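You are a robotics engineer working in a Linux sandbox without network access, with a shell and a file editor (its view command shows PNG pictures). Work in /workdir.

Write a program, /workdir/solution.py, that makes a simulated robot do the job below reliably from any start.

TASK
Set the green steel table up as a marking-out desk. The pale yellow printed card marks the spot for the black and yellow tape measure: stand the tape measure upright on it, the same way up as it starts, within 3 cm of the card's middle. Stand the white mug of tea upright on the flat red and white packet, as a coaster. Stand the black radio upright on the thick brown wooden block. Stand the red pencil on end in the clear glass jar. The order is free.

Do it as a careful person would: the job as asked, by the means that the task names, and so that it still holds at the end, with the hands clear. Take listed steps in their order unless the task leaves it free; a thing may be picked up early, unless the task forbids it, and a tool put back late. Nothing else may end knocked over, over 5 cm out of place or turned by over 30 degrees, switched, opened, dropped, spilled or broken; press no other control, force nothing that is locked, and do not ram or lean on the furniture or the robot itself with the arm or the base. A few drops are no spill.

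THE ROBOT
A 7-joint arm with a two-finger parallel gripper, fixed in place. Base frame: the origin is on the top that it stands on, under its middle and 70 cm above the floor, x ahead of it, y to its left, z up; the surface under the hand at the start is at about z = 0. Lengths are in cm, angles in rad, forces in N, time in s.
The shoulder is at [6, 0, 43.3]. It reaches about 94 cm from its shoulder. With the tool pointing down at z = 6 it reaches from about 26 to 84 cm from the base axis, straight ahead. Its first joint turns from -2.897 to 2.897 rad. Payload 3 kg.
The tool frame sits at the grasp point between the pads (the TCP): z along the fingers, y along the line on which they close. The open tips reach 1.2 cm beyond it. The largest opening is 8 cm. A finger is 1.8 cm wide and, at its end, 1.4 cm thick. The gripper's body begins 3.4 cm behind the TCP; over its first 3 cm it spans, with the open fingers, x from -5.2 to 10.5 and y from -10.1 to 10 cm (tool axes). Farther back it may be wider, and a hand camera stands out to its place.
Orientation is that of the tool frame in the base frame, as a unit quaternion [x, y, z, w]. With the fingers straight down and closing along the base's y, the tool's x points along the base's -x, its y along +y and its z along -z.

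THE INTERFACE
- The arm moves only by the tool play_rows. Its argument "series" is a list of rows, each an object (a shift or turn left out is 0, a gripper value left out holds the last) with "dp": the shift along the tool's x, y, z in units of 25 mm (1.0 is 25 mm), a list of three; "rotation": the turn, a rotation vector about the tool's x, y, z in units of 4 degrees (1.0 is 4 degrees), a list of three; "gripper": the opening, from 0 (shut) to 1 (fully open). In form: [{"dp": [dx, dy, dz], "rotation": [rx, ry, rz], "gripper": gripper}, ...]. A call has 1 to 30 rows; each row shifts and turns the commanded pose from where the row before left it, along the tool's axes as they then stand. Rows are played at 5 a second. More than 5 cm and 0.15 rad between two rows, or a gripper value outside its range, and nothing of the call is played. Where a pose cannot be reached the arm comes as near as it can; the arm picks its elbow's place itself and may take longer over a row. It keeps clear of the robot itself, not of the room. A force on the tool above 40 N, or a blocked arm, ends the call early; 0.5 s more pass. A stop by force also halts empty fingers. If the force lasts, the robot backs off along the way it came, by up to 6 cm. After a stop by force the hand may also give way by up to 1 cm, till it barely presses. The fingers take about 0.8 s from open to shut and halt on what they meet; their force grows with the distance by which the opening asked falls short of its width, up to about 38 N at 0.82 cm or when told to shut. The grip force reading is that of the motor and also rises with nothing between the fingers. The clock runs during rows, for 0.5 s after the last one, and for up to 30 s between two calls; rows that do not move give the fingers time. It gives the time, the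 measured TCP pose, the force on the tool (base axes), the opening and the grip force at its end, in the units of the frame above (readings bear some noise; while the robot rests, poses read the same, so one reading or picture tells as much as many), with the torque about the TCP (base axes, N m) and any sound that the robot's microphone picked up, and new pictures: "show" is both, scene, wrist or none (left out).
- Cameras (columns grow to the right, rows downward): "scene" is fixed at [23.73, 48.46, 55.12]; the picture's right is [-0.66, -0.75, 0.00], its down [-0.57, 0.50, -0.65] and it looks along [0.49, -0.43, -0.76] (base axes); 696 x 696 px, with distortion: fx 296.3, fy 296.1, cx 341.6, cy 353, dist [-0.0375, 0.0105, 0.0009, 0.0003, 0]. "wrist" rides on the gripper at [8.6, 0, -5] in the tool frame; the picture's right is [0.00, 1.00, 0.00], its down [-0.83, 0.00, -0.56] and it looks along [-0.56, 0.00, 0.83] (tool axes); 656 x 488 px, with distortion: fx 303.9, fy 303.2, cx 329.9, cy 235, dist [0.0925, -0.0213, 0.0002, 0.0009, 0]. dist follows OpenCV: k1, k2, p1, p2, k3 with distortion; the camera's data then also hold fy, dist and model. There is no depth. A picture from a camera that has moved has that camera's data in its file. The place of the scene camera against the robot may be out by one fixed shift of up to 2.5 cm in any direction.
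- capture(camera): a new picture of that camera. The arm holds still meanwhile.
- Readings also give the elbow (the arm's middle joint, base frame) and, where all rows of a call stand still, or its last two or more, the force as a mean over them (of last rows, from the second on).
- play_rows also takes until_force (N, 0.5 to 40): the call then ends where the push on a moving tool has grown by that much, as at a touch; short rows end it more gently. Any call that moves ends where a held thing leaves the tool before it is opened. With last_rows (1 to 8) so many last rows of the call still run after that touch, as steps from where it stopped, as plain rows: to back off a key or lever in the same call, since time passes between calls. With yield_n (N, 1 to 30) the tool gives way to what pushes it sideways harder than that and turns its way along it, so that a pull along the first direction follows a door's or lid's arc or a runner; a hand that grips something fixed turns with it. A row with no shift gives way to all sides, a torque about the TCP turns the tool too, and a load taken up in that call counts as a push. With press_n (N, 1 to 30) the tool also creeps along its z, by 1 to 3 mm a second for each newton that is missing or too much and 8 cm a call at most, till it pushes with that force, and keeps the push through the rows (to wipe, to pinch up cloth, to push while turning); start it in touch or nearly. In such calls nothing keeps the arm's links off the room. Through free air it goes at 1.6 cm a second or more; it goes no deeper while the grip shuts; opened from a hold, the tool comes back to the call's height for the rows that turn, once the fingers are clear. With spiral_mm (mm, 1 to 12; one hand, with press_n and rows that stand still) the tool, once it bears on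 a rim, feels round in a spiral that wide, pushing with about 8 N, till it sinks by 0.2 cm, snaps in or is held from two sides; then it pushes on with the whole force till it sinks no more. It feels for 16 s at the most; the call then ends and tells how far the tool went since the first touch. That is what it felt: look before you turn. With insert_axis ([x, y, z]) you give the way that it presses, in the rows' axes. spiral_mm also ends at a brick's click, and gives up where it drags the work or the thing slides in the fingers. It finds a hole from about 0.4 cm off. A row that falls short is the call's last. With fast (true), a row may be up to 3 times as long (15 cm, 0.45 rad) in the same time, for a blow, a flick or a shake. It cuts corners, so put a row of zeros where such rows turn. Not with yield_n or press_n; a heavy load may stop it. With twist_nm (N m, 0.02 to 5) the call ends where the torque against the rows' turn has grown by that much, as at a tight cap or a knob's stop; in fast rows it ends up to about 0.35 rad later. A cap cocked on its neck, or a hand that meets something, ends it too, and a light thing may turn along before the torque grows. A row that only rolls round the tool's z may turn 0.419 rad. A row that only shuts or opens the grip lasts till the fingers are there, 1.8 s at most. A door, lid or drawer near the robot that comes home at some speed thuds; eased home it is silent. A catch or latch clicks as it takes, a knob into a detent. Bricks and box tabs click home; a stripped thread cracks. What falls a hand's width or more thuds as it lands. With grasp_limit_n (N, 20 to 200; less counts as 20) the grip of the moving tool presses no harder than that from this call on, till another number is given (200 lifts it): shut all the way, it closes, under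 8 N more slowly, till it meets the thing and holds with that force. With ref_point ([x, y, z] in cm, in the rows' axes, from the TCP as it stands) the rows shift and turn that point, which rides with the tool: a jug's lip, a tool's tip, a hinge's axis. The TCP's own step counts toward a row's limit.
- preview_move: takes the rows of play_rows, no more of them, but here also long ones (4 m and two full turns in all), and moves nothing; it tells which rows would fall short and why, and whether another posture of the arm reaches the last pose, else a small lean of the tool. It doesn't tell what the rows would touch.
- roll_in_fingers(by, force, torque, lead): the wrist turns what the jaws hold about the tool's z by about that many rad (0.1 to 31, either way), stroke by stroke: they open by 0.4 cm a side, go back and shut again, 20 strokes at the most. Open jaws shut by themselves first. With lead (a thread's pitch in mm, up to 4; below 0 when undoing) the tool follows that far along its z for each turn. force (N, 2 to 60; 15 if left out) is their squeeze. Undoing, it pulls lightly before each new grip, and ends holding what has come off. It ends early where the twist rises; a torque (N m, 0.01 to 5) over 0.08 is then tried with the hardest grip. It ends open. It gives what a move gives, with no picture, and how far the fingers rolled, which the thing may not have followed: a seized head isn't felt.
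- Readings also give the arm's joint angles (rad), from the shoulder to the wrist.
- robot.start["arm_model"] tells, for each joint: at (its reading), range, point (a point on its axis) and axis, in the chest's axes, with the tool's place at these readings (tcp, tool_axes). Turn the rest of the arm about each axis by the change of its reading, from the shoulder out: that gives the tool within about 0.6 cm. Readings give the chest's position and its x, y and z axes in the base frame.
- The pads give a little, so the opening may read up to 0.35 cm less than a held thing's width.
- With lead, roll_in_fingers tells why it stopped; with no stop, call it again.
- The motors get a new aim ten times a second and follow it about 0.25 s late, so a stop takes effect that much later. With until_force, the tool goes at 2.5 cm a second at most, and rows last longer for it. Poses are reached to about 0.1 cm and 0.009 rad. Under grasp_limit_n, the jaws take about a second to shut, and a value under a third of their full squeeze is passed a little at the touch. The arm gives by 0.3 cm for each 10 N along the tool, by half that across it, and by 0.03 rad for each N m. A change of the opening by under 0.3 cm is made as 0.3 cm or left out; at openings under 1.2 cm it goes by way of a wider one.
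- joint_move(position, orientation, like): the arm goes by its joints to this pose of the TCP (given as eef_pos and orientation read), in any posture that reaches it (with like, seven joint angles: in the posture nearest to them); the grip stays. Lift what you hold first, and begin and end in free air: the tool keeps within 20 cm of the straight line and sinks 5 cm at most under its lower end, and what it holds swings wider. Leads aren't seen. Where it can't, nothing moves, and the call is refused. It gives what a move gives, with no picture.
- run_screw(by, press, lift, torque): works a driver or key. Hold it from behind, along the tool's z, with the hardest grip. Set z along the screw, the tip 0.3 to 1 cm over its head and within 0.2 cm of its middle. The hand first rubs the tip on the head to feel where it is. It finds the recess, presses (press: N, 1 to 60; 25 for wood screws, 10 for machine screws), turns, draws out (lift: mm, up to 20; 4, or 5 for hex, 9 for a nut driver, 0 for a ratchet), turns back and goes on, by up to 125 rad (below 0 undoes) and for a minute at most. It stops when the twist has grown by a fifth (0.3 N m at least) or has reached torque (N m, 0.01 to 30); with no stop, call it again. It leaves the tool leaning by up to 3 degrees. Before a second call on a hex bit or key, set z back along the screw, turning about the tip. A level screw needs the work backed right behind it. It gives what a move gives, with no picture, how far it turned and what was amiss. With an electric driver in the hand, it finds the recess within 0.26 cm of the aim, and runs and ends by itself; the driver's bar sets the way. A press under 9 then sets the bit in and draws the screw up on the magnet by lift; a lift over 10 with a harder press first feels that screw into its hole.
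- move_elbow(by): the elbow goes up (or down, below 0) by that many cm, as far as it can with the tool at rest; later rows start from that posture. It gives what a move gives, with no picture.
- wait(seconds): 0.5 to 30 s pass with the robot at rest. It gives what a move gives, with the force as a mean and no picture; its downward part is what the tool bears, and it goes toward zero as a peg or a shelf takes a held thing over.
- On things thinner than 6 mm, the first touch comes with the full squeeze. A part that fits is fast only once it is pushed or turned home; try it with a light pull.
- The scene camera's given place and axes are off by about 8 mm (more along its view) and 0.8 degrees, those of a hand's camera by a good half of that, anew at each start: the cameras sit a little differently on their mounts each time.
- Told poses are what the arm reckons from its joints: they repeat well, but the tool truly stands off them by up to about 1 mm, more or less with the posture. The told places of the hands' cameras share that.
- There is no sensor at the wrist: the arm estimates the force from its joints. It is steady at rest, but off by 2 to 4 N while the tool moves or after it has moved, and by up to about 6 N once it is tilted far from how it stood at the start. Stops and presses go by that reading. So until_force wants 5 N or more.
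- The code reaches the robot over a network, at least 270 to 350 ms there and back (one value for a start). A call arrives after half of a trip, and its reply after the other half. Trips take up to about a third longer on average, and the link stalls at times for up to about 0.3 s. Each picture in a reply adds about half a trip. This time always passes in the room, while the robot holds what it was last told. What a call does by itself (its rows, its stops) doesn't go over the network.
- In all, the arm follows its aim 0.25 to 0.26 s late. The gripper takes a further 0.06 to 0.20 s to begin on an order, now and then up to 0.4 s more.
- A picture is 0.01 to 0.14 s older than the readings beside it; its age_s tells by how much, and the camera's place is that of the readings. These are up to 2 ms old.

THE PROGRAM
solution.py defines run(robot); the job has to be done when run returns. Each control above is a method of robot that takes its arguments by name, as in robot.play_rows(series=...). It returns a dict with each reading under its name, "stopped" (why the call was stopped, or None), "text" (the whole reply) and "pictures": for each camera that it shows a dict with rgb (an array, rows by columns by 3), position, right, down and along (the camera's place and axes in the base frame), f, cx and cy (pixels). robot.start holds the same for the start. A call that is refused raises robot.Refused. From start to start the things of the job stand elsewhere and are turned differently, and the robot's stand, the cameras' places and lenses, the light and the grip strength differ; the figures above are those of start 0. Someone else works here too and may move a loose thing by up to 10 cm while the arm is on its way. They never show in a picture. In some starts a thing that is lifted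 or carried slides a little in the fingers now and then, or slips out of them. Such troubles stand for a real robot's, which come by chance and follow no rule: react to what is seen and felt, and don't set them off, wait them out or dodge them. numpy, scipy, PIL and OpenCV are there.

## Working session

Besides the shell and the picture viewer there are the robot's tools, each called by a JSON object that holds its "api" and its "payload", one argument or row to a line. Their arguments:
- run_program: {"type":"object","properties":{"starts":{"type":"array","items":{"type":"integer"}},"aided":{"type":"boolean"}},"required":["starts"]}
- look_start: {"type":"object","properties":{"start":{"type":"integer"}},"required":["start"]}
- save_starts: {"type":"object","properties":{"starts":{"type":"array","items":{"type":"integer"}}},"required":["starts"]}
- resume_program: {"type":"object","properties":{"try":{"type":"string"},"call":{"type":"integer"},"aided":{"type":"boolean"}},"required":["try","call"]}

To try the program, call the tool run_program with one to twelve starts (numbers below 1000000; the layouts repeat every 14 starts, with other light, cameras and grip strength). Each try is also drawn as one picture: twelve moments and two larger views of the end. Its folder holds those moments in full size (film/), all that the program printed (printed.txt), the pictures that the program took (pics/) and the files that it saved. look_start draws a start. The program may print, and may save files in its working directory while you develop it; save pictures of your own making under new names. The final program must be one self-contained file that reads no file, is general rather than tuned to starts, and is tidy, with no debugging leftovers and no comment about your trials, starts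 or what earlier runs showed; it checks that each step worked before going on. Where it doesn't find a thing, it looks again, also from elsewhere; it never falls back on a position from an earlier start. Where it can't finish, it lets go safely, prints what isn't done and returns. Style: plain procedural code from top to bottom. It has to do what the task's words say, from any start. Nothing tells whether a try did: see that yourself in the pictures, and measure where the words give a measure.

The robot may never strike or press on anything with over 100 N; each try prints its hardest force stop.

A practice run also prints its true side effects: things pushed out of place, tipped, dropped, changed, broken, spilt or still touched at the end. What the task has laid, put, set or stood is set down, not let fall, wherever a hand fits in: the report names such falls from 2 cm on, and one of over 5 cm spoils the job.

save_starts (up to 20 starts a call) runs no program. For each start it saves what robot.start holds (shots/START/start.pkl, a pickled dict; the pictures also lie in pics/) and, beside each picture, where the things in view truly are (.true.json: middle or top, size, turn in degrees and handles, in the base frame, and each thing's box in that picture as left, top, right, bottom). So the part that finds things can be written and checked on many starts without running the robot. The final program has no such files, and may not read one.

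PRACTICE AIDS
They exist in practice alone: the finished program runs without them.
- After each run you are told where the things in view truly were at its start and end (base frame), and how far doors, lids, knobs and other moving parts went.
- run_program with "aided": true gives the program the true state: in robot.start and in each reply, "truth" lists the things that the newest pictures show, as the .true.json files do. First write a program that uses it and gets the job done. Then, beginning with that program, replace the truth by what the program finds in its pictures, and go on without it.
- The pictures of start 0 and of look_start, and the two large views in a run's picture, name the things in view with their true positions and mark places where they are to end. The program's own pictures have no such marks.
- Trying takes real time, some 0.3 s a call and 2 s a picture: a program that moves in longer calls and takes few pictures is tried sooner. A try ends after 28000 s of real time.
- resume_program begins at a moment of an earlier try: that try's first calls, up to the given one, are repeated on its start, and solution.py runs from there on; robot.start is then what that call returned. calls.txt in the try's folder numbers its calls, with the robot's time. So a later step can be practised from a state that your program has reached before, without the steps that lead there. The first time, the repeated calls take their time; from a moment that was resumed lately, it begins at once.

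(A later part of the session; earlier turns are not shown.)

```bash
cd /workdir && ls -la . src && cat mk.sh && wc -l src/*.py && cat src/00_head.py src/10_geometry.py
```

```text
.:
total 17624
drwxr-xr-x 10 agent agent     4096 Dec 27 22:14 .
drwxr-xr-x 22 root  root      4096 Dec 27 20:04 ..
-rwxr-xr-x  1 agent agent      180 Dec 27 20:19 build.sh
-rw-r--r--  1 agent agent     4029 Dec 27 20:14 cal.py
-rw-r--r--  1 agent agent 17399515 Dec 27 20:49 colours.pkl
-rw-r--r--  1 agent agent      363 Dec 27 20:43 data.py
-rw-r--r--  1 agent agent      918 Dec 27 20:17 devlib.py
drwxr-xr-x  2 agent agent     4096 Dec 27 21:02 ds
-rw-r--r--  1 agent agent      358 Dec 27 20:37 ex.py
-rw-r--r--  1 agent agent      224 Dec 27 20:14 fix2.npy
-rw-r--r--  1 agent agent      613 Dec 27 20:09 geo.py
-rw-r--r--  1 agent agent     1988 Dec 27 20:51 lib.py
-rw-r--r--  1 agent agent     1570 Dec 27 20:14 meas.py
-rwxr-xr-x  1 agent agent      238 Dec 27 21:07 mk.sh
-rw-r--r--  1 agent agent      616 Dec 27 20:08 mont.py
-rw-r--r--  1 agent agent     1658 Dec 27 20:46 mounts.pkl
-rw-r--r--  1 agent agent     2106 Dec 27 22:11 o0.txt
-rw-r--r--  1 agent agent     1956 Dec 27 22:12 o1.txt
-rw-r--r--  1 agent agent      634 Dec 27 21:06 o2.txt
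drwxr-xr-x  2 agent agent     4096 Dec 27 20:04 pics
-rw-r--r--  1 agent agent     1291 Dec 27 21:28 rep.py
drwxr-xr-x 26 agent agent     4096 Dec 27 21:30 runs
drwxr-xr-x 22 agent agent     4096 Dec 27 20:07 shots
-rw-r--r--  1 agent agent    70557 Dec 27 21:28 solution.py
drwxr-xr-x  2 agent agent     4096 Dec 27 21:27 src
drwxr-xr-x  2 agent agent     4096 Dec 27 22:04 src_v1
drwxr-xr-x  3 agent agent     4096 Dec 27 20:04 start0
-rw-r--r--  1 agent agent      560 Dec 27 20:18 t1.py
-rw-r--r--  1 agent agent      601 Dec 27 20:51 t10.py
-rw-r--r--  1 agent agent     1142 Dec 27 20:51 t11.py
-rw-r--r--  1 agent agent      923 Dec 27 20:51 t12.py
-rw-r--r--  1 agent agent     1429 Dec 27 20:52 t13.py
-rw-r--r--  1 agent agent     2112 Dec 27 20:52 t14.py
-rw-r--r--  1 agent agent      619 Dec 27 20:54 t15.py
-rw-r--r--  1 agent agent      748 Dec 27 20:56 t16.py
-rw-r--r--  1 agent agent      947 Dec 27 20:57 t17.py
-rw-r--r--  1 agent agent      865 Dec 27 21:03 t18.py
-rw-r--r--  1 agent agent      766 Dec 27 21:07 t19.py
-rw-r--r--  1 agent agent      886 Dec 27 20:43 t2.py
-rw-r--r--  1 agent agent      712 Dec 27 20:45 t3.py
-rw-r--r--  1 agent agent      697 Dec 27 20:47 t4.py
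-rw-r--r--  1 agent agent     1044 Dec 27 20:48 t5.py
-rw-r--r--  1 agent agent      280 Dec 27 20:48 t6.py
-rw-r--r--  1 agent agent     1071 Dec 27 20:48 t7.py
-rw-r--r--  1 agent agent      836 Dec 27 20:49 t8.py
-rw-r--r--  1 agent agent      409 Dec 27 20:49 t9.py
-rw-r--r--  1 agent agent      855 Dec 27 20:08 tab.py
-rw-r--r--  1 agent agent     1834 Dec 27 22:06 tplan.py
-rw-r--r--  1 agent agent      897 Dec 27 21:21 u1.py
-rw-r--r--  1 agent agent      835 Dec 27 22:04 u10.py
-rw-r--r--  1 agent agent     1182 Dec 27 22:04 u11.py
-rw-r--r--  1 agent agent      571 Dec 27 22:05 u12.py
-rw-r--r--  1 agent agent      588 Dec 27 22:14 u13.py
-rw-r--r--  1 agent agent      385 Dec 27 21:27 u2.py
-rw-r--r--  1 agent agent   321729 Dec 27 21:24 u3.pkl
-rw-r--r--  1 agent agent      953 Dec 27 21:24 u3.py
-rw-r--r--  1 agent agent      601 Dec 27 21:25 u4.py
-rw-r--r--  1 agent agent     1567 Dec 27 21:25 u5.py
-rw-r--r--  1 agent agent      561 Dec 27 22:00 u6.py
-rw-r--r--  1 agent agent     1468 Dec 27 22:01 u7.py
-rw-r--r--  1 agent agent     1280 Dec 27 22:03 u8.py
-rw-r--r--  1 agent agent      708 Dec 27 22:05 u9.py
drwxr-xr-x  2 agent agent     4096 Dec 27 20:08 v

src:
total 116
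drwxr-xr-x  2 agent agent  4096 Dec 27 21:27 .
drwxr-xr-x 10 agent agent  4096 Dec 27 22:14 ..
-rw-r--r--  1 agent agent   275 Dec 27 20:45 00_head.py
-rw-r--r--  1 agent agent  1401 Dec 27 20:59 10_geometry.py
-rw-r--r--  1 agent agent 10234 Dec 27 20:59 20_camera.py
-rw-r--r--  1 agent agent 10307 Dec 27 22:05 25_shapes.py
-rw-r--r--  1 agent agent  7448 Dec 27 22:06 27_track.py
-rw-r--r--  1 agent agent  8522 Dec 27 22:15 30_arm.py
-rw-r--r--  1 agent agent 16658 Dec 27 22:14 40_plan.py
-rw-r--r--  1 agent agent  4140 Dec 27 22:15 50_move.py
-rw-r--r--  1 agent agent  4512 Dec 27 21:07 60_look.py
-rw-r--r--  1 agent agent  8186 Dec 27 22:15 70_job.py
-rw-r--r--  1 agent agent  3816 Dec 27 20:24 aided_main.py
-rw-r--r--  1 agent agent  3388 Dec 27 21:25 dev_log.py
-rw-r--r--  1 agent agent   299 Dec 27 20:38 x_main.py
#!/bin/bash
cd /workdir/src; P=$(ls [0-8]*.py); [ "$1" = final ] || P="$P dev_log.py"; ../build.sh $P; python3 -m pyflakes ../solution.py 2>/dev/null; python3 -c "import ast;ast.parse(open('../solution.py').read())"; wc -l ../solution.py
    8 src/00_head.py
   47 src/10_geometry.py
  190 src/20_camera.py
  175 src/25_shapes.py
  153 src/27_track.py
  177 src/30_arm.py
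  303 src/40_plan.py
  106 src/50_move.py
   93 src/60_look.py
  171 src/70_job.py
   70 src/aided_main.py
   50 src/dev_log.py
    6 src/x_main.py
 1549 total
"""Sets a table up as a marking-out desk: radio on block, mug on packet, tape measure on card, pencil in jar."""

from itertools import combinations, product

import cv2
import numpy as np
from scipy.optimize import least_squares
from scipy.spatial.transform import Rotation
# ---------------------------------------------------------------------------
# Poses are 4 x 4 matrices; lengths are in cm and angles in rad.
# ---------------------------------------------------------------------------

def shift(x=0.0, y=0.0, z=0.0):
    pose = np.eye(4)
    pose[:3, 3] = x, y, z
    return pose


def turn(x=0.0, y=0.0, z=0.0):
    pose = np.eye(4)
    pose[:3, :3] = Rotation.from_rotvec([x, y, z]).as_matrix()
    return pose


def apply(pose, points):
    return np.asarray(points, float) @ np.swapaxes(pose[..., :3, :3], -1, -2) + pose[..., None, :3, 3]


def wrap(angle):
    return (angle + np.pi) % (2 * np.pi) - np.pi


def rotation_between(a, b):
    """The rotation vector from pose a to pose b, in a's axes."""
    return Rotation.from_matrix(np.swapaxes(a[..., :3, :3], -1, -2) @ b[..., :3, :3]).as_rotvec()


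def near(a, b, distance, angle):
    return np.linalg.norm(a[:3, 3] - b[:3, 3]) < distance and np.linalg.norm(rotation_between(a, b)) < angle


def heading(pose, axis=0):
    return np.arctan2(pose[..., 1, axis], pose[..., 0, axis])


def lattice(xs, ys, zs):
    return np.stack(np.meshgrid(xs, ys, zs, indexing="ij"), -1).reshape(-1, 3).astype(float)


def ring(radius, z, count=24):
    angle = np.arange(count) * 2 * np.pi / count
    return np.stack([radius * np.cos(angle), radius * np.sin(angle), np.full(count, float(z))], 1)


DOWN = turn(y=np.pi)
```

```bash
cd /workdir && cat src/70_job.py
```

```text
# ---------------------------------------------------------------------------
# The jobs
# ---------------------------------------------------------------------------

HELD_GAP = {"mug": (0.25, 1.9), "tape": (2.6, 3.7), "pencil": (0.6, 1.6), "radio": (0.6, 1.6)}
MOST_TRIES = 6
BALKED = []


def whole_way(plan):
    """Poses from over the thing to its goal, few enough for one preview."""
    low = swing(plan, np.linspace(0, plan["step"], 9), plan["low"]) if plan["step"] else []
    high = swing(plan, np.linspace(plan["step"], 1, 9), plan["lift"])
    return [*way_out(plan["start"])[-2::-1], *low, *high, plan["place"]]


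def choose_plan(robot, plans):
    """Takes the hand to the station of the best plan that the robot can follow, and gives that plan."""
    for _ in range(6):
        plans = [plan for plan in plans if not any(near(plan["start"], pose, 0.5, 0.05) for pose in BALKED)]
        if not plans or not rise(robot):
            break
        if jump(robot, way_out(plans[0]["start"])[-1], plans[0]["posture"]):
            for plan in [plan for plan in plans if plan["grasp"] is plans[0]["grasp"]][:3]:
                if in_reach(robot, whole_way(plan)):
                    return plan
        BALKED.append(plans[0]["start"])
    return None


def pick_up(robot, plan):
    """Comes down on the thing, watching whether it stays where it was, and grips it; true if it is in the fingers."""
    name, before = plan["name"], dict(THINGS)
    arrived = go(robot, way_out(plan["start"])[3:1:-1], gap=OPENING[name])
    for corner in (1, 0, None):
        if not arrived:
            BALKED.append(plan["start"])
            return False
        look(robot, name)
        if name not in SURE or not unchanged(before):
            return False
        if corner is not None:
            pose = way_out(THINGS[name] @ plan["grasp"])[corner]
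            arrived = go(robot, [raised(pose, 0.8 if name == "pencil" else 0.0)], 8, until_force=12)
    if name == "pencil" and feel_down(robot, 1.5, 6):
        go(robot, [raised(NOW["tool"], 0.15)])
    NOW["unladen"] = NOW["reply"]["contact_force"][2]
    gap = set_gap(robot, 0.0)
    if gap < HELD_GAP[name][1] and (gap > HELD_GAP[name][0] or name == "radio"):
        return True
    set_gap(robot, OPENING[name])
    SURE.discard(name)
    return False


def still_held(robot, plan):
    """Whether the thing is still in the hand; shut fingers may bear the radio, which weight or sight then shows."""
    name = plan["name"]
    pose = NOW["tool"] @ np.linalg.inv(plan["grasp"])
    held = NOW["reply"]["finger_gap"] > HELD_GAP[name][0] or name == "radio" and (
        NOW["unladen"] - NOW["reply"]["contact_force"][2] > 6 or fit(name, pose, take_views(robot, "wrist"), {})[1] > 0.5)
    if held:
        THINGS[name] = pose
    return held


def all_is_well(robot, plan, before, trusting):
    """Looks whether the mug still sits in the fingers as it did, and whether the other things are where they were."""
    name, target = plan["name"], plan["target"]
    look(robot, target, held=name)
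    slid = mug_slide(plan["grasp"], NOW["view"]) if name == "mug" and plan["lift"] else 0.0
    if slid > 0.7:
        plan.update(grasp=raised(plan["grasp"], slid), loose=True)
        return False
    return unchanged(before, name) and (not target or target in SURE or trusting)


def carry(robot, plan, trusting):
    """Takes the held thing to its goal, checking the grip and the target on the way; true once it rests there."""
    name, target, before = plan["name"], plan["target"], dict(THINGS)
    plan["start"] = NOW["aim"]
    heights = np.where(SHARES < plan["step"], plan["low"], plan["lift"])
    in_sight = [share for share, pose in zip(SHARES, swing(plan, SHARES, heights)) if target and share >= plan["step"]
                and sight_from(pose, target, {**THINGS, name: pose @ np.linalg.inv(plan["grasp"])}) > 0.5]
    in_sight = in_sight[-1:] or [share for share, pose in zip(SHARES, swing(plan, SHARES, heights)) if target
                                 and sight_from(pose, target, {**THINGS, name: pose @ np.linalg.inv(plan["grasp"])}) > 0.5][-1:]
    stops = sorted({0.0, plan["step"], *in_sight, 1.0})
    for begin, end in zip(stops, [*stops[1:], None]):
        height = plan["low"] if begin < plan["step"] else plan["lift"]
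        if not (go(robot, swing(plan, np.array([begin]), height), 6) and still_held(robot, plan)):
            return False
        if (begin or not plan["step"]) and not all_is_well(robot, plan, before, trusting):
            return False
        if end and not travel(robot, eased(lambda shares: swing(plan, begin + shares * (end - begin), height), 12 if height else 4)):
            return False
    if not plan["lift"]:
        return True
    offset = shift(*(THINGS[target] - before[target])[:3, 3]) if target else np.eye(4)
    place, over = offset @ plan["place"], offset @ NOW["aim"]
    if not go(robot, [over, raised(place, min(2.2, over[2, 3] - place[2, 3]))], 8, until_force=8):
        return False
    if not (feel_down(robot, NOW["aim"][2, 3] - place[2, 3] + 1.3, 7) and still_held(robot, plan)):
        SURE.discard(target)
        return False
    if name == "radio" and NOW["aim"][2, 3] > place[2, 3]:
        feel_down(robot, NOW["aim"][2, 3] - place[2, 3] + 0.1, 10)
    look(robot, target, held=name)
    return not target or near(before[target], THINGS[target], 1.5, 0.25) and (target in SURE or trusting)


def let_go(robot, plan):
    """Opens the fingers round a thing that rests on something."""
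    name = plan["name"]
    if name == "radio":
        set_gap(robot, 1.9)
        go(robot, [raised(NOW["aim"], np.clip(plan["place"][2, 3] - NOW["aim"][2, 3], 0, 0.8))], 5)
    set_gap(robot, OPENING[name])
    go(robot, way_out(NOW["aim"])[1:2], 6, until_force=12)


def do_job(robot, name, tries):
    """One try at a job: it ends with an empty hand, and with a look at where the thing now is."""
    target = TARGET[name]
    if not (find(robot, target) and find(robot, name)) or in_place(name):
        return
    plan = choose_plan(robot, plan_job(name, THINGS)) or choose_plan(robot, plan_detour(name, THINGS))
    if plan is None or not pick_up(robot, plan):
        return
    trusting = tries > 2 or name == "tape"
    origin, rests = THINGS[name], carry(robot, plan, trusting)
    for again in range(4):
        if rests or not still_held(robot, plan):
            break
        here = [dict(plan, start=NOW["aim"], joints=np.array(NOW["reply"]["joint angles"]), cost=0.0)]
        plans = plan_carry(here, THINGS, target) if again < 2 and plan["target"] in SURE else []
        plans = plans or plan_carry(here, THINGS, None, [(origin, 0.0), *free_spots(name, {**THINGS, name: origin}, (0.0,))],
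                                    not plan["lift"])
        if plans:
            plan = plans[0]
            rests = carry(robot, plan, trusting)
    if rests or still_held(robot, plan):
        while not rests and NOW["aim"][2, 3] > 1.5:
            rests = feel_down(robot, 4.5, 7)
        let_go(robot, plan)
        THINGS[name] = plan["goal"]
    elif is_standing(name) or THINGS[name][2, 3] > 0.5:
        THINGS[name] = shift(*THINGS[name][:2, 3]) @ turn(z=heading(origin))
    FACING.pop(name, None)
    SURE.clear()
    find(robot, name)


def run(robot):
    load_arm(robot.start)
    take_note(robot.start, tool_pose(robot.start))
    survey(robot)
    tries = dict.fromkeys(TARGET, 0)
    while True:
        todo = tuple(name for name in TARGET if name in THINGS and TARGET[name] in THINGS and tries[name] < MOST_TRIES)
        if all(in_place(name) for name in todo):
            todo = tuple(name for name in todo if find(robot, TARGET[name]) and find(robot, name))
        todo = tuple(name for name in todo if not in_place(name))
        if not todo:
            break
        name = min(plan_order(todo, THINGS, {})[1], key=lambda name: tries[name] // 3)
        tries[name] += 1
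        do_job(robot, name, tries[name])
    rise(robot)
    for name, target in TARGET.items():
        if not (name in SURE and in_place(name)):
            print(f"Not done: the {name} is not seen standing in its place at the {target}.")
```

```bash
cd /workdir && cat src/40_plan.py
```

```text
# ---------------------------------------------------------------------------
# Choosing grasps, places and the ways between them
# ---------------------------------------------------------------------------

TARGET = {"mug": "packet", "tape": "card", "pencil": "jar", "radio": "block"}
TOP = {"block": 6.0, "packet": 2.5, "card": 0.1, "jar": 0.4}
OPENING = {"radio": 3.6, "mug": 3.2, "tape": 6.2, "pencil": 3.6}
HOVER = 9.0
STATION_HEIGHT = 40.0
LEAST_ROOM = 0.5

# Things are carried low, so that a slip does little harm; each has a cost per cm of way and cm of further height.
LOW = 1.5
FALL_COST = {"mug": 0.03, "tape": 0.03, "pencil": 0.004, "radio": 0.002}
SHARES = np.linspace(0, 1, 17)


def degrees(first, last, step):
    return np.radians(np.arange(first, last + 1, step))


def tip_depth(tilt):
    """How far the fingertips reach below the TCP when the tool tilts about the line on which they close."""
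    return 1.2 * np.cos(tilt) + 0.9 * abs(np.sin(tilt))


def grasp_choices(name):
    """Tool poses in the thing's frame, each with a cost."""
    choices = []
    if name == "tape":
        # Fingers that come a little askew turn it straight as they shut.
        for flip, skew, pitch in product((0, np.pi), degrees(-24, 24, 8), degrees(-55, 55, 5)):
            grasp = shift(z=3.2) @ turn(z=flip + skew) @ DOWN @ turn(y=pitch) @ shift(z=-1.3)
            choices.append((grasp, abs(pitch) + 10 * abs(skew)))
    elif name == "radio":
        # Where there is room the fingers shut under the bar, which then hangs on them; else they pinch it.
        for along, flip, pitch, roll in product((0, -1.5, 1.5), (0, np.pi), degrees(-5, 10, 5), degrees(-15, 15, 5)):
            depth = 2.6 - tip_depth(pitch) - 2.4 * abs(roll)
            grasp = shift(along, 0, 18.4) @ turn(z=flip) @ turn(x=roll) @ shift(z=-depth) @ DOWN @ turn(y=pitch)
            choices.append((grasp, abs(along) + 3 * abs(pitch) + 14 * abs(roll)))
        for flip, pitch, roll in product((0, np.pi), degrees(-10, 20, 5), degrees(-30, 30, 10)):
            grasp = shift(z=18.4) @ turn(z=flip) @ turn(x=roll) @ DOWN @ turn(y=pitch) @ shift(z=0.3 - abs(pitch))
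            choices.append((grasp, 16 + 2 * abs(pitch) + 5 * abs(roll)))
    elif name == "mug":
        for spot, flip, pitch in product(degrees(45, 315, 15), (0, np.pi), degrees(-40, 40, 10)):
            grasp = turn(z=spot) @ shift(3.75, 0, 9.5) @ turn(z=np.pi / 2 + flip) @ DOWN
            depth = 2.3 - 2.1 * abs(pitch)
            choices.append((grasp @ shift(-0.3 * pitch, 0, depth) @ turn(y=pitch), 4 * abs(pitch)))
    elif name == "pencil":
        for end, flip, lean in product((0, np.pi), (0, np.pi), degrees(0, 35, 5)):
            grasp = turn(z=end) @ shift(4.4 + np.sin(lean), 0, tip_depth(lean) + 0.1) @ turn(y=lean) @ turn(z=flip) @ DOWN
            choices.append((grasp, end / 2 + 3 * abs(lean - 0.3)))
    return choices


def spare_grasp_choices(name):
    """Further grasps that serve to bring a thing to a better spot on the table."""
    choices = []
    if name == "mug":
        for flip, lean in product((0, np.pi), degrees(30, 80, 5)):
            choices.append((shift(7.2, 0, 6.2) @ turn(y=lean) @ turn(z=flip) @ DOWN, abs(lean - 0.9)))
    elif name == "pencil":
        for along, flip, lean, roll in product((-5, -2.5, 0, 2.5, 5), (0, np.pi), degrees(-60, 60, 15), degrees(-12, 12, 12)):
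            height = tip_depth(lean) + 2.6 * abs(np.sin(roll)) + 0.1
            grasp = shift(along + np.sin(lean), 0, height) @ turn(x=roll) @ turn(y=lean) @ turn(z=flip) @ DOWN
            choices.append((grasp, abs(lean) + 0.1 * abs(along) + 12 * abs(roll)))
    return choices


def goal_choices(name, target_pose, grasp):
    """Poses in which the thing may end on its target, each with a cost."""
    base = target_pose @ shift(z=TOP[TARGET[name]])
    if name == "radio":
        return [(base @ shift(x, y) @ turn(z=flip + yaw), abs(x) + abs(y) + 12 * abs(yaw))
                for x, y, flip, yaw in product((0, -1.5, 1.5), (0, -1.5, 1.5), (0, np.pi), degrees(-7, 7, 7))
                if not (y and yaw)]
    upright = np.eye(4)
    if name == "pencil":
        upright = shift(z=5.5) @ turn(y=-np.sign(grasp[0, 3]) * np.pi / 2) @ shift(z=-0.4)
    return [(base @ turn(z=yaw) @ upright, 0.0) for yaw in degrees(0, 345, 15)]


def raised(poses, by):
    poses = poses.copy()
    poses[..., 2, 3] += by
    return poses


def backed_off(poses, by):
    """The poses drawn back, half upward and half along the fingers."""
    way = np.array([0, 0, 1.0]) - poses[..., :3, 2]
    poses = poses.copy()
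    poses[..., :3, 3] += by * way / np.linalg.norm(way, axis=-1, keepdims=True)
    return poses


def station(poses):
    """The poses lifted clear of everything and drawn in to an easy reach."""
    scale = np.clip(radius(poses), 42, 66) / radius(poses)
    poses = poses.copy()
    poses[..., :2, 3] = ARM["shoulder"][:2] + (poses[..., :2, 3] - ARM["shoulder"][:2]) * scale[..., None]
    poses[..., 2, 3] = STATION_HEIGHT
    return poses


def way_out(pose):
    """Corners of the empty hand's way from a grasp up to its station."""
    corners = [pose, backed_off(pose, 4.2)]
    for height in (pose[2, 3] + HOVER, 27.0):
        step = max(0.0, height - corners[-1][2, 3])
        corner = backed_off(corners[-1], step)
        inward = 0.4 * step * np.clip((radius(corner) - 70) / 8, 0, 1) * (corner[2, 3] > 18)
        corner[:2, 3] -= inward * (corner[:2, 3] - ARM["shoulder"][:2]) / radius(corner)
        corners.append(corner)
    return corners + [station(corners[-1])]


def line(a, b, shares):
    spin = rotation_between(a, b)
    poses = np.tile(a, (len(shares), 1, 1))
    poses[:, :3, :3] = a[:3, :3] @ Rotation.from_rotvec(np.outer(shares, spin)).as_matrix()
    poses[:, :3, 3] += np.outer(shares, b[:3, 3] - a[:3, 3])
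    return poses


def sample(corners, count=3):
    return np.vstack([line(a, b, np.arange(1, count + 1) / count) for a, b in zip(corners, corners[1:])])


def swing(plan, shares, height):
    """Tool poses along a plan's way round the robot, with the held thing's underside at that height."""
    a, b = plan["start"], plan["place"]
    yaw = plan["yaw"] + wrap(heading(b, 1) - heading(a, 1) - plan["yaw"])
    poses = line(a, turn(z=-yaw) @ b, shares)
    poses[:, :3, :3] = Rotation.from_rotvec(np.outer(shares, (0, 0, yaw))).as_matrix() @ poses[:, :3, :3]
    angle = azimuth(a) + shares * (azimuth(b) - azimuth(a))
    reach = radius(a) + shares * (radius(b) - radius(a))
    poses[:, :2, 3] = ARM["shoulder"][:2] + reach[:, None] * np.stack([np.cos(angle), np.sin(angle)], 1)
    poses[:, :2, 3] += np.outer(np.sin(np.pi * shares), plan["bow"])
    return raised(poses, height - apply(poses @ np.linalg.inv(plan["grasp"]), SURFACE[plan["name"]])[..., 2].min(1))


def bow_round(plan, things):
    """Bends a plan's way round what lies on the table; notes its length, and for how many steps it is over bare table."""
    name, options = plan["name"], []
    way = (plan["place"] - plan["start"])[:2, 3]
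    aside = way[::-1] * (1, -1) / max(np.linalg.norm(way), 12.0)
    poses = swing(dict(plan, bow=np.zeros(2)), SHARES, 0.0)
    feet = SURFACE[name] if name == "pencil" else SURFACE[name][SURFACE[name][:, 2] < 5]
    shadow = apply(poses @ np.linalg.inv(plan["grasp"]), feet) * (1, 1, 0)
    for size in (0, -4, 4, -8, 8, -13, 13, -19, 19):
        bend = np.outer(np.sin(np.pi * SHARES), (*size * aside, 0))
        room = room_distance(shadow + bend[:, None], things, (name,)).min(1)
        places = poses[:, :3, 3] + bend
        reach = np.linalg.norm(places[:, :2] - ARM["shoulder"][:2], axis=1)
        if size == 0 or (reach.max() <= max(reach[0], reach[-1], 76) and reach.min() >= min(reach[0], reach[-1], 34)
                         and all(on_table(place, 6) for place in places[3:-3])):
            clear = np.append(room[1:] > np.clip(room[0] - 0.1, 0.3, 1.5), False).argmin()
            lengths = np.linalg.norm(np.diff(places[:, :2], axis=0), axis=1)
            options.append((lengths[clear:].sum() + 0.35 * abs(size), size, clear, lengths.sum()))
    _, size, clear, length = min(options)
    plan.update(bow=size * aside, clear=clear, length=length)


def rate(poses, things, name, grasps=None, target=None):
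    """Joint angles for the poses and their costs, infinite where out of reach or too tight."""
    joints, reached = inverse(poses)
    cost = np.full(len(poses), np.inf)
    if reached.any():
        room = clearance(poses[reached], joints[reached], things, name, None if grasps is None else grasps[reached], target)
        cost[reached] = np.where(room > LEAST_ROOM, strain(joints[reached]) + 0.8 * np.maximum(2.2 - room, 0) ** 2, np.inf)
    return joints, cost


def follow(paths, joints, things, name, grasps=None, target=None):
    """The room at each pose of the paths (minus infinity where the arm cannot follow), and the joint angles there."""
    rooms, postures = [], []
    for poses in np.swapaxes(paths, 0, 1):
        before = joints
        joints, reached = inverse(poses, joints, 14)
        reached &= np.abs(joints - before).max(1) < 1.0
        rooms.append(np.where(reached, clearance(poses, joints, things, name, grasps, target), -np.inf))
        postures.append(joints)
    return np.stack(rooms, 1), np.stack(postures, 1)


def plan_picks(name, things, choices, batch=16):
    """Yields the grasps that the hand can come down to, the best first, with the arm's postures."""
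    if choices:
        grasps, costs = (np.array(column) for column in zip(*choices))
        starts = things[name] @ grasps
        joints, cost = rate(starts, things, name)
        order = [i for i in np.argsort(cost + costs) if np.isfinite(cost[i])]
        for best in (order[k:k + batch] for k in range(0, len(order), batch)):
            room, high = follow(np.array([sample(way_out(starts[i]), 2) for i in best]), joints[best], things, name)
            yield [dict(name=name, grasp=grasps[i], start=starts[i], joints=joints[i], posture=posture, cost=cost[i] + costs[i])
                   for i, free, posture in zip(best, room.min(1), high[:, -1]) if free > LEAST_ROOM]


def plan_places(picks, things, target, spots, most):
    """The easiest pairs of a pick and a place, on the target or at one of the spots."""
    name = picks[0]["name"]
    plans = [dict(pick, goal=goal, target=target, cost=pick["cost"] + cost) for pick in picks
             for goal, cost in (goal_choices(name, things[target], pick["grasp"]) if target else spots)]
    places = np.array([plan["goal"] @ plan["grasp"] for plan in plans])
    joints, costs = rate(places, things, name, np.array([plan["grasp"] for plan in plans]), target)
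    for plan, place, there, cost in zip(plans, places, joints, costs):
        twist = there[6] - plan["joints"][6]
        plan.update(place=place, cost=plan["cost"] + cost + 0.3 * abs(twist),
                    yaw=azimuth(place) - azimuth(plan["start"]) - twist)
    return sorted((plan for plan in plans if np.isfinite(plan["cost"])), key=lambda plan: plan["cost"])[:most]


def plan_carry(picks, things, target, spots=(), slide=False, most=40):
    """Ways from the picks to their places, the best first: low as far as the table is clear, then stepping up."""
    plans = plan_places(picks, things, target, spots, most) if picks else []
    if not plans:
        return []
    name, good = plans[0]["name"], []
    others = {key: pose for key, pose in things.items() if key != name}
    low = 0.0 if slide else LOW + level_under(name, things[name], things)
    for plan in plans:
        bow_round(plan, things)
    joints, held = (np.array([plan[key] for plan in plans]) for key in ("joints", "grasp"))
    rooms, joints = follow(np.array([swing(plan, SHARES, low) for plan in plans]), joints, things, name, held)
    for plan, room, postures in zip(plans, rooms, joints):
        clear = min(plan["clear"], np.append(room[1:] > min(room[0] - 0.1, 1.3), False).argmin()) * (room[0] > LEAST_ROOM)
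        plan.update(low=low, step=SHARES[clear], halt=postures[clear] if clear else plan["joints"])
    if slide:
        return [dict(plan, lift=0.0) for plan in plans if plan["step"] == 1]
    lowest = max(low, LOW + {None: 0.0, "jar": 9.5}.get(target, TOP.get(target, 0.0) + 0.6))
    for lift in lowest + np.array([0, 2.4, 5, 8, 12, 17, 23]):
        costs = [plan["cost"] + (lift - LOW) * FALL_COST[name] * (6 + plan["length"] * (1 - plan["step"])) for plan in plans]
        if not plans or good and good[0]["cost"] < min(costs):
            break
        across = np.array([swing(plan, np.linspace(plan["step"], 1, 13), lift) for plan in plans])
        up = [sample([swing(plan, np.array([plan["step"]]), low)[0] if plan["step"] else plan["start"], way[0]])
              for plan, way in zip(plans, across)]
        down = [sample([way[-1], plan["place"]]) for plan, way in zip(plans, across)]
        out = [sample(way_out(plan["place"]), 2) for plan in plans]
        joints, held = (np.array([plan[key] for plan in plans]) for key in ("halt", "grasp"))
        clear = np.ones(len(plans), bool)
        for paths, setting, margin in ((up, (things, name, held, target), 0.0), (across, (things, name, held), 0.8),
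                                       (down, (things, name, held, target), 0.0), (out, (others, name), 0.0)):
            rooms, postures = follow(np.array(paths), joints, *setting)
            clear, joints = clear & (rooms.min(1) > LEAST_ROOM + margin), postures[:, -1]
        good += [dict(plan, lift=lift, cost=cost) for plan, cost, ok in zip(plans, costs, clear) if ok]
        good.sort(key=lambda plan: plan["cost"])
        plans = [plan for plan, ok in zip(plans, clear) if not ok]
    return good


def plan_job(name, things):
    """Ways to pick the thing up and set it on its target, the best first."""
    plans = []
    for picks in plan_picks(name, things, grasp_choices(name)):
        if plans and picks and plans[0]["cost"] < picks[0]["cost"] + 3.5:
            break
        plans = sorted(plans + plan_carry(picks, things, TARGET[name]), key=lambda plan: plan["cost"])
    return plans


def free_spots(name, things, yaws, most=12):
    """Clear, well reached poses on the table near the thing, each with a cost."""
    here = things[name]
    spots = np.array([shift(x, y, 0) for x, y, _ in lattice(*[np.arange(-28, 29, 4)] * 2, (0,)) + here[:3, 3]])
    room = room_distance(spots[:, :3, 3], things, (name,)) - np.linalg.norm(BODY[name][:, :2], axis=1).max()
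    edge = cv2.boxPoints(cv2.minAreaRect(TABLE["outline"].astype(np.float32)))
    inside = np.array([cv2.pointPolygonTest(edge, spot[:2, 3].tolist(), True) for spot in spots])
    cost = (0.08 * np.linalg.norm(spots[:, :2, 3] - here[:2, 3], axis=1) + 0.3 * np.maximum(9 - room, 0)
            + 0.3 * np.maximum(np.abs(radius(spots) - 58) - 18, 0))
    best = [i for i in np.argsort(cost) if room[i] > 1.5 and inside[i] > (16 if name == "radio" else 9)][:most]
    return [(spots[i] @ turn(z=heading(here, 1) - np.pi / 2 + yaw), cost[i] + 0.3 * abs(yaw)) for i in best for yaw in yaws]


def plan_detour(name, things):
    """A way to bring a thing to a spot from which its job can be done; the mug may be slid there by its handle."""
    turns = degrees(-90, 90, 45)
    attempts = [(grasp_choices(name), turns, False), (spare_grasp_choices(name), turns, False)]
    if name == "mug":
        attempts[1] = (spare_grasp_choices(name), (0.0,), True)
    for choices, yaws, slide in attempts:
        picks = next(filter(None, plan_picks(name, things, choices, 8)), [])
        spots, tried = free_spots(name, things, yaws), []
        for plan in plan_carry(picks, things, None, spots, slide, 80) if spots else ():
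            if len(tried) < 10 and not any(near(plan["goal"], goal, 5, 0.5) for goal in tried):
                tried.append(plan["goal"])
                if plan_job(name, {**things, name: plan["goal"]}):
                    return [plan]
    return []


def plan_order(todo, things, known):
    """The easiest order of the jobs and its cost; known holds what has been worked out already."""
    if todo and todo not in known:
        options = []
        for name in todo:
            plans = plan_job(name, things)
            goal = plans[0]["goal"] if plans else goal_choices(name, things[TARGET[name]], shift(1))[0][0]
            cost, rest = plan_order(tuple(other for other in todo if other != name), {**things, name: goal}, known)
            options.append((cost + (plans[0]["cost"] if plans else 40), [name, *rest]))
        known[todo] = min(options, key=lambda option: round(option[0], 1))
    return known.get(todo, (0.0, []))
```

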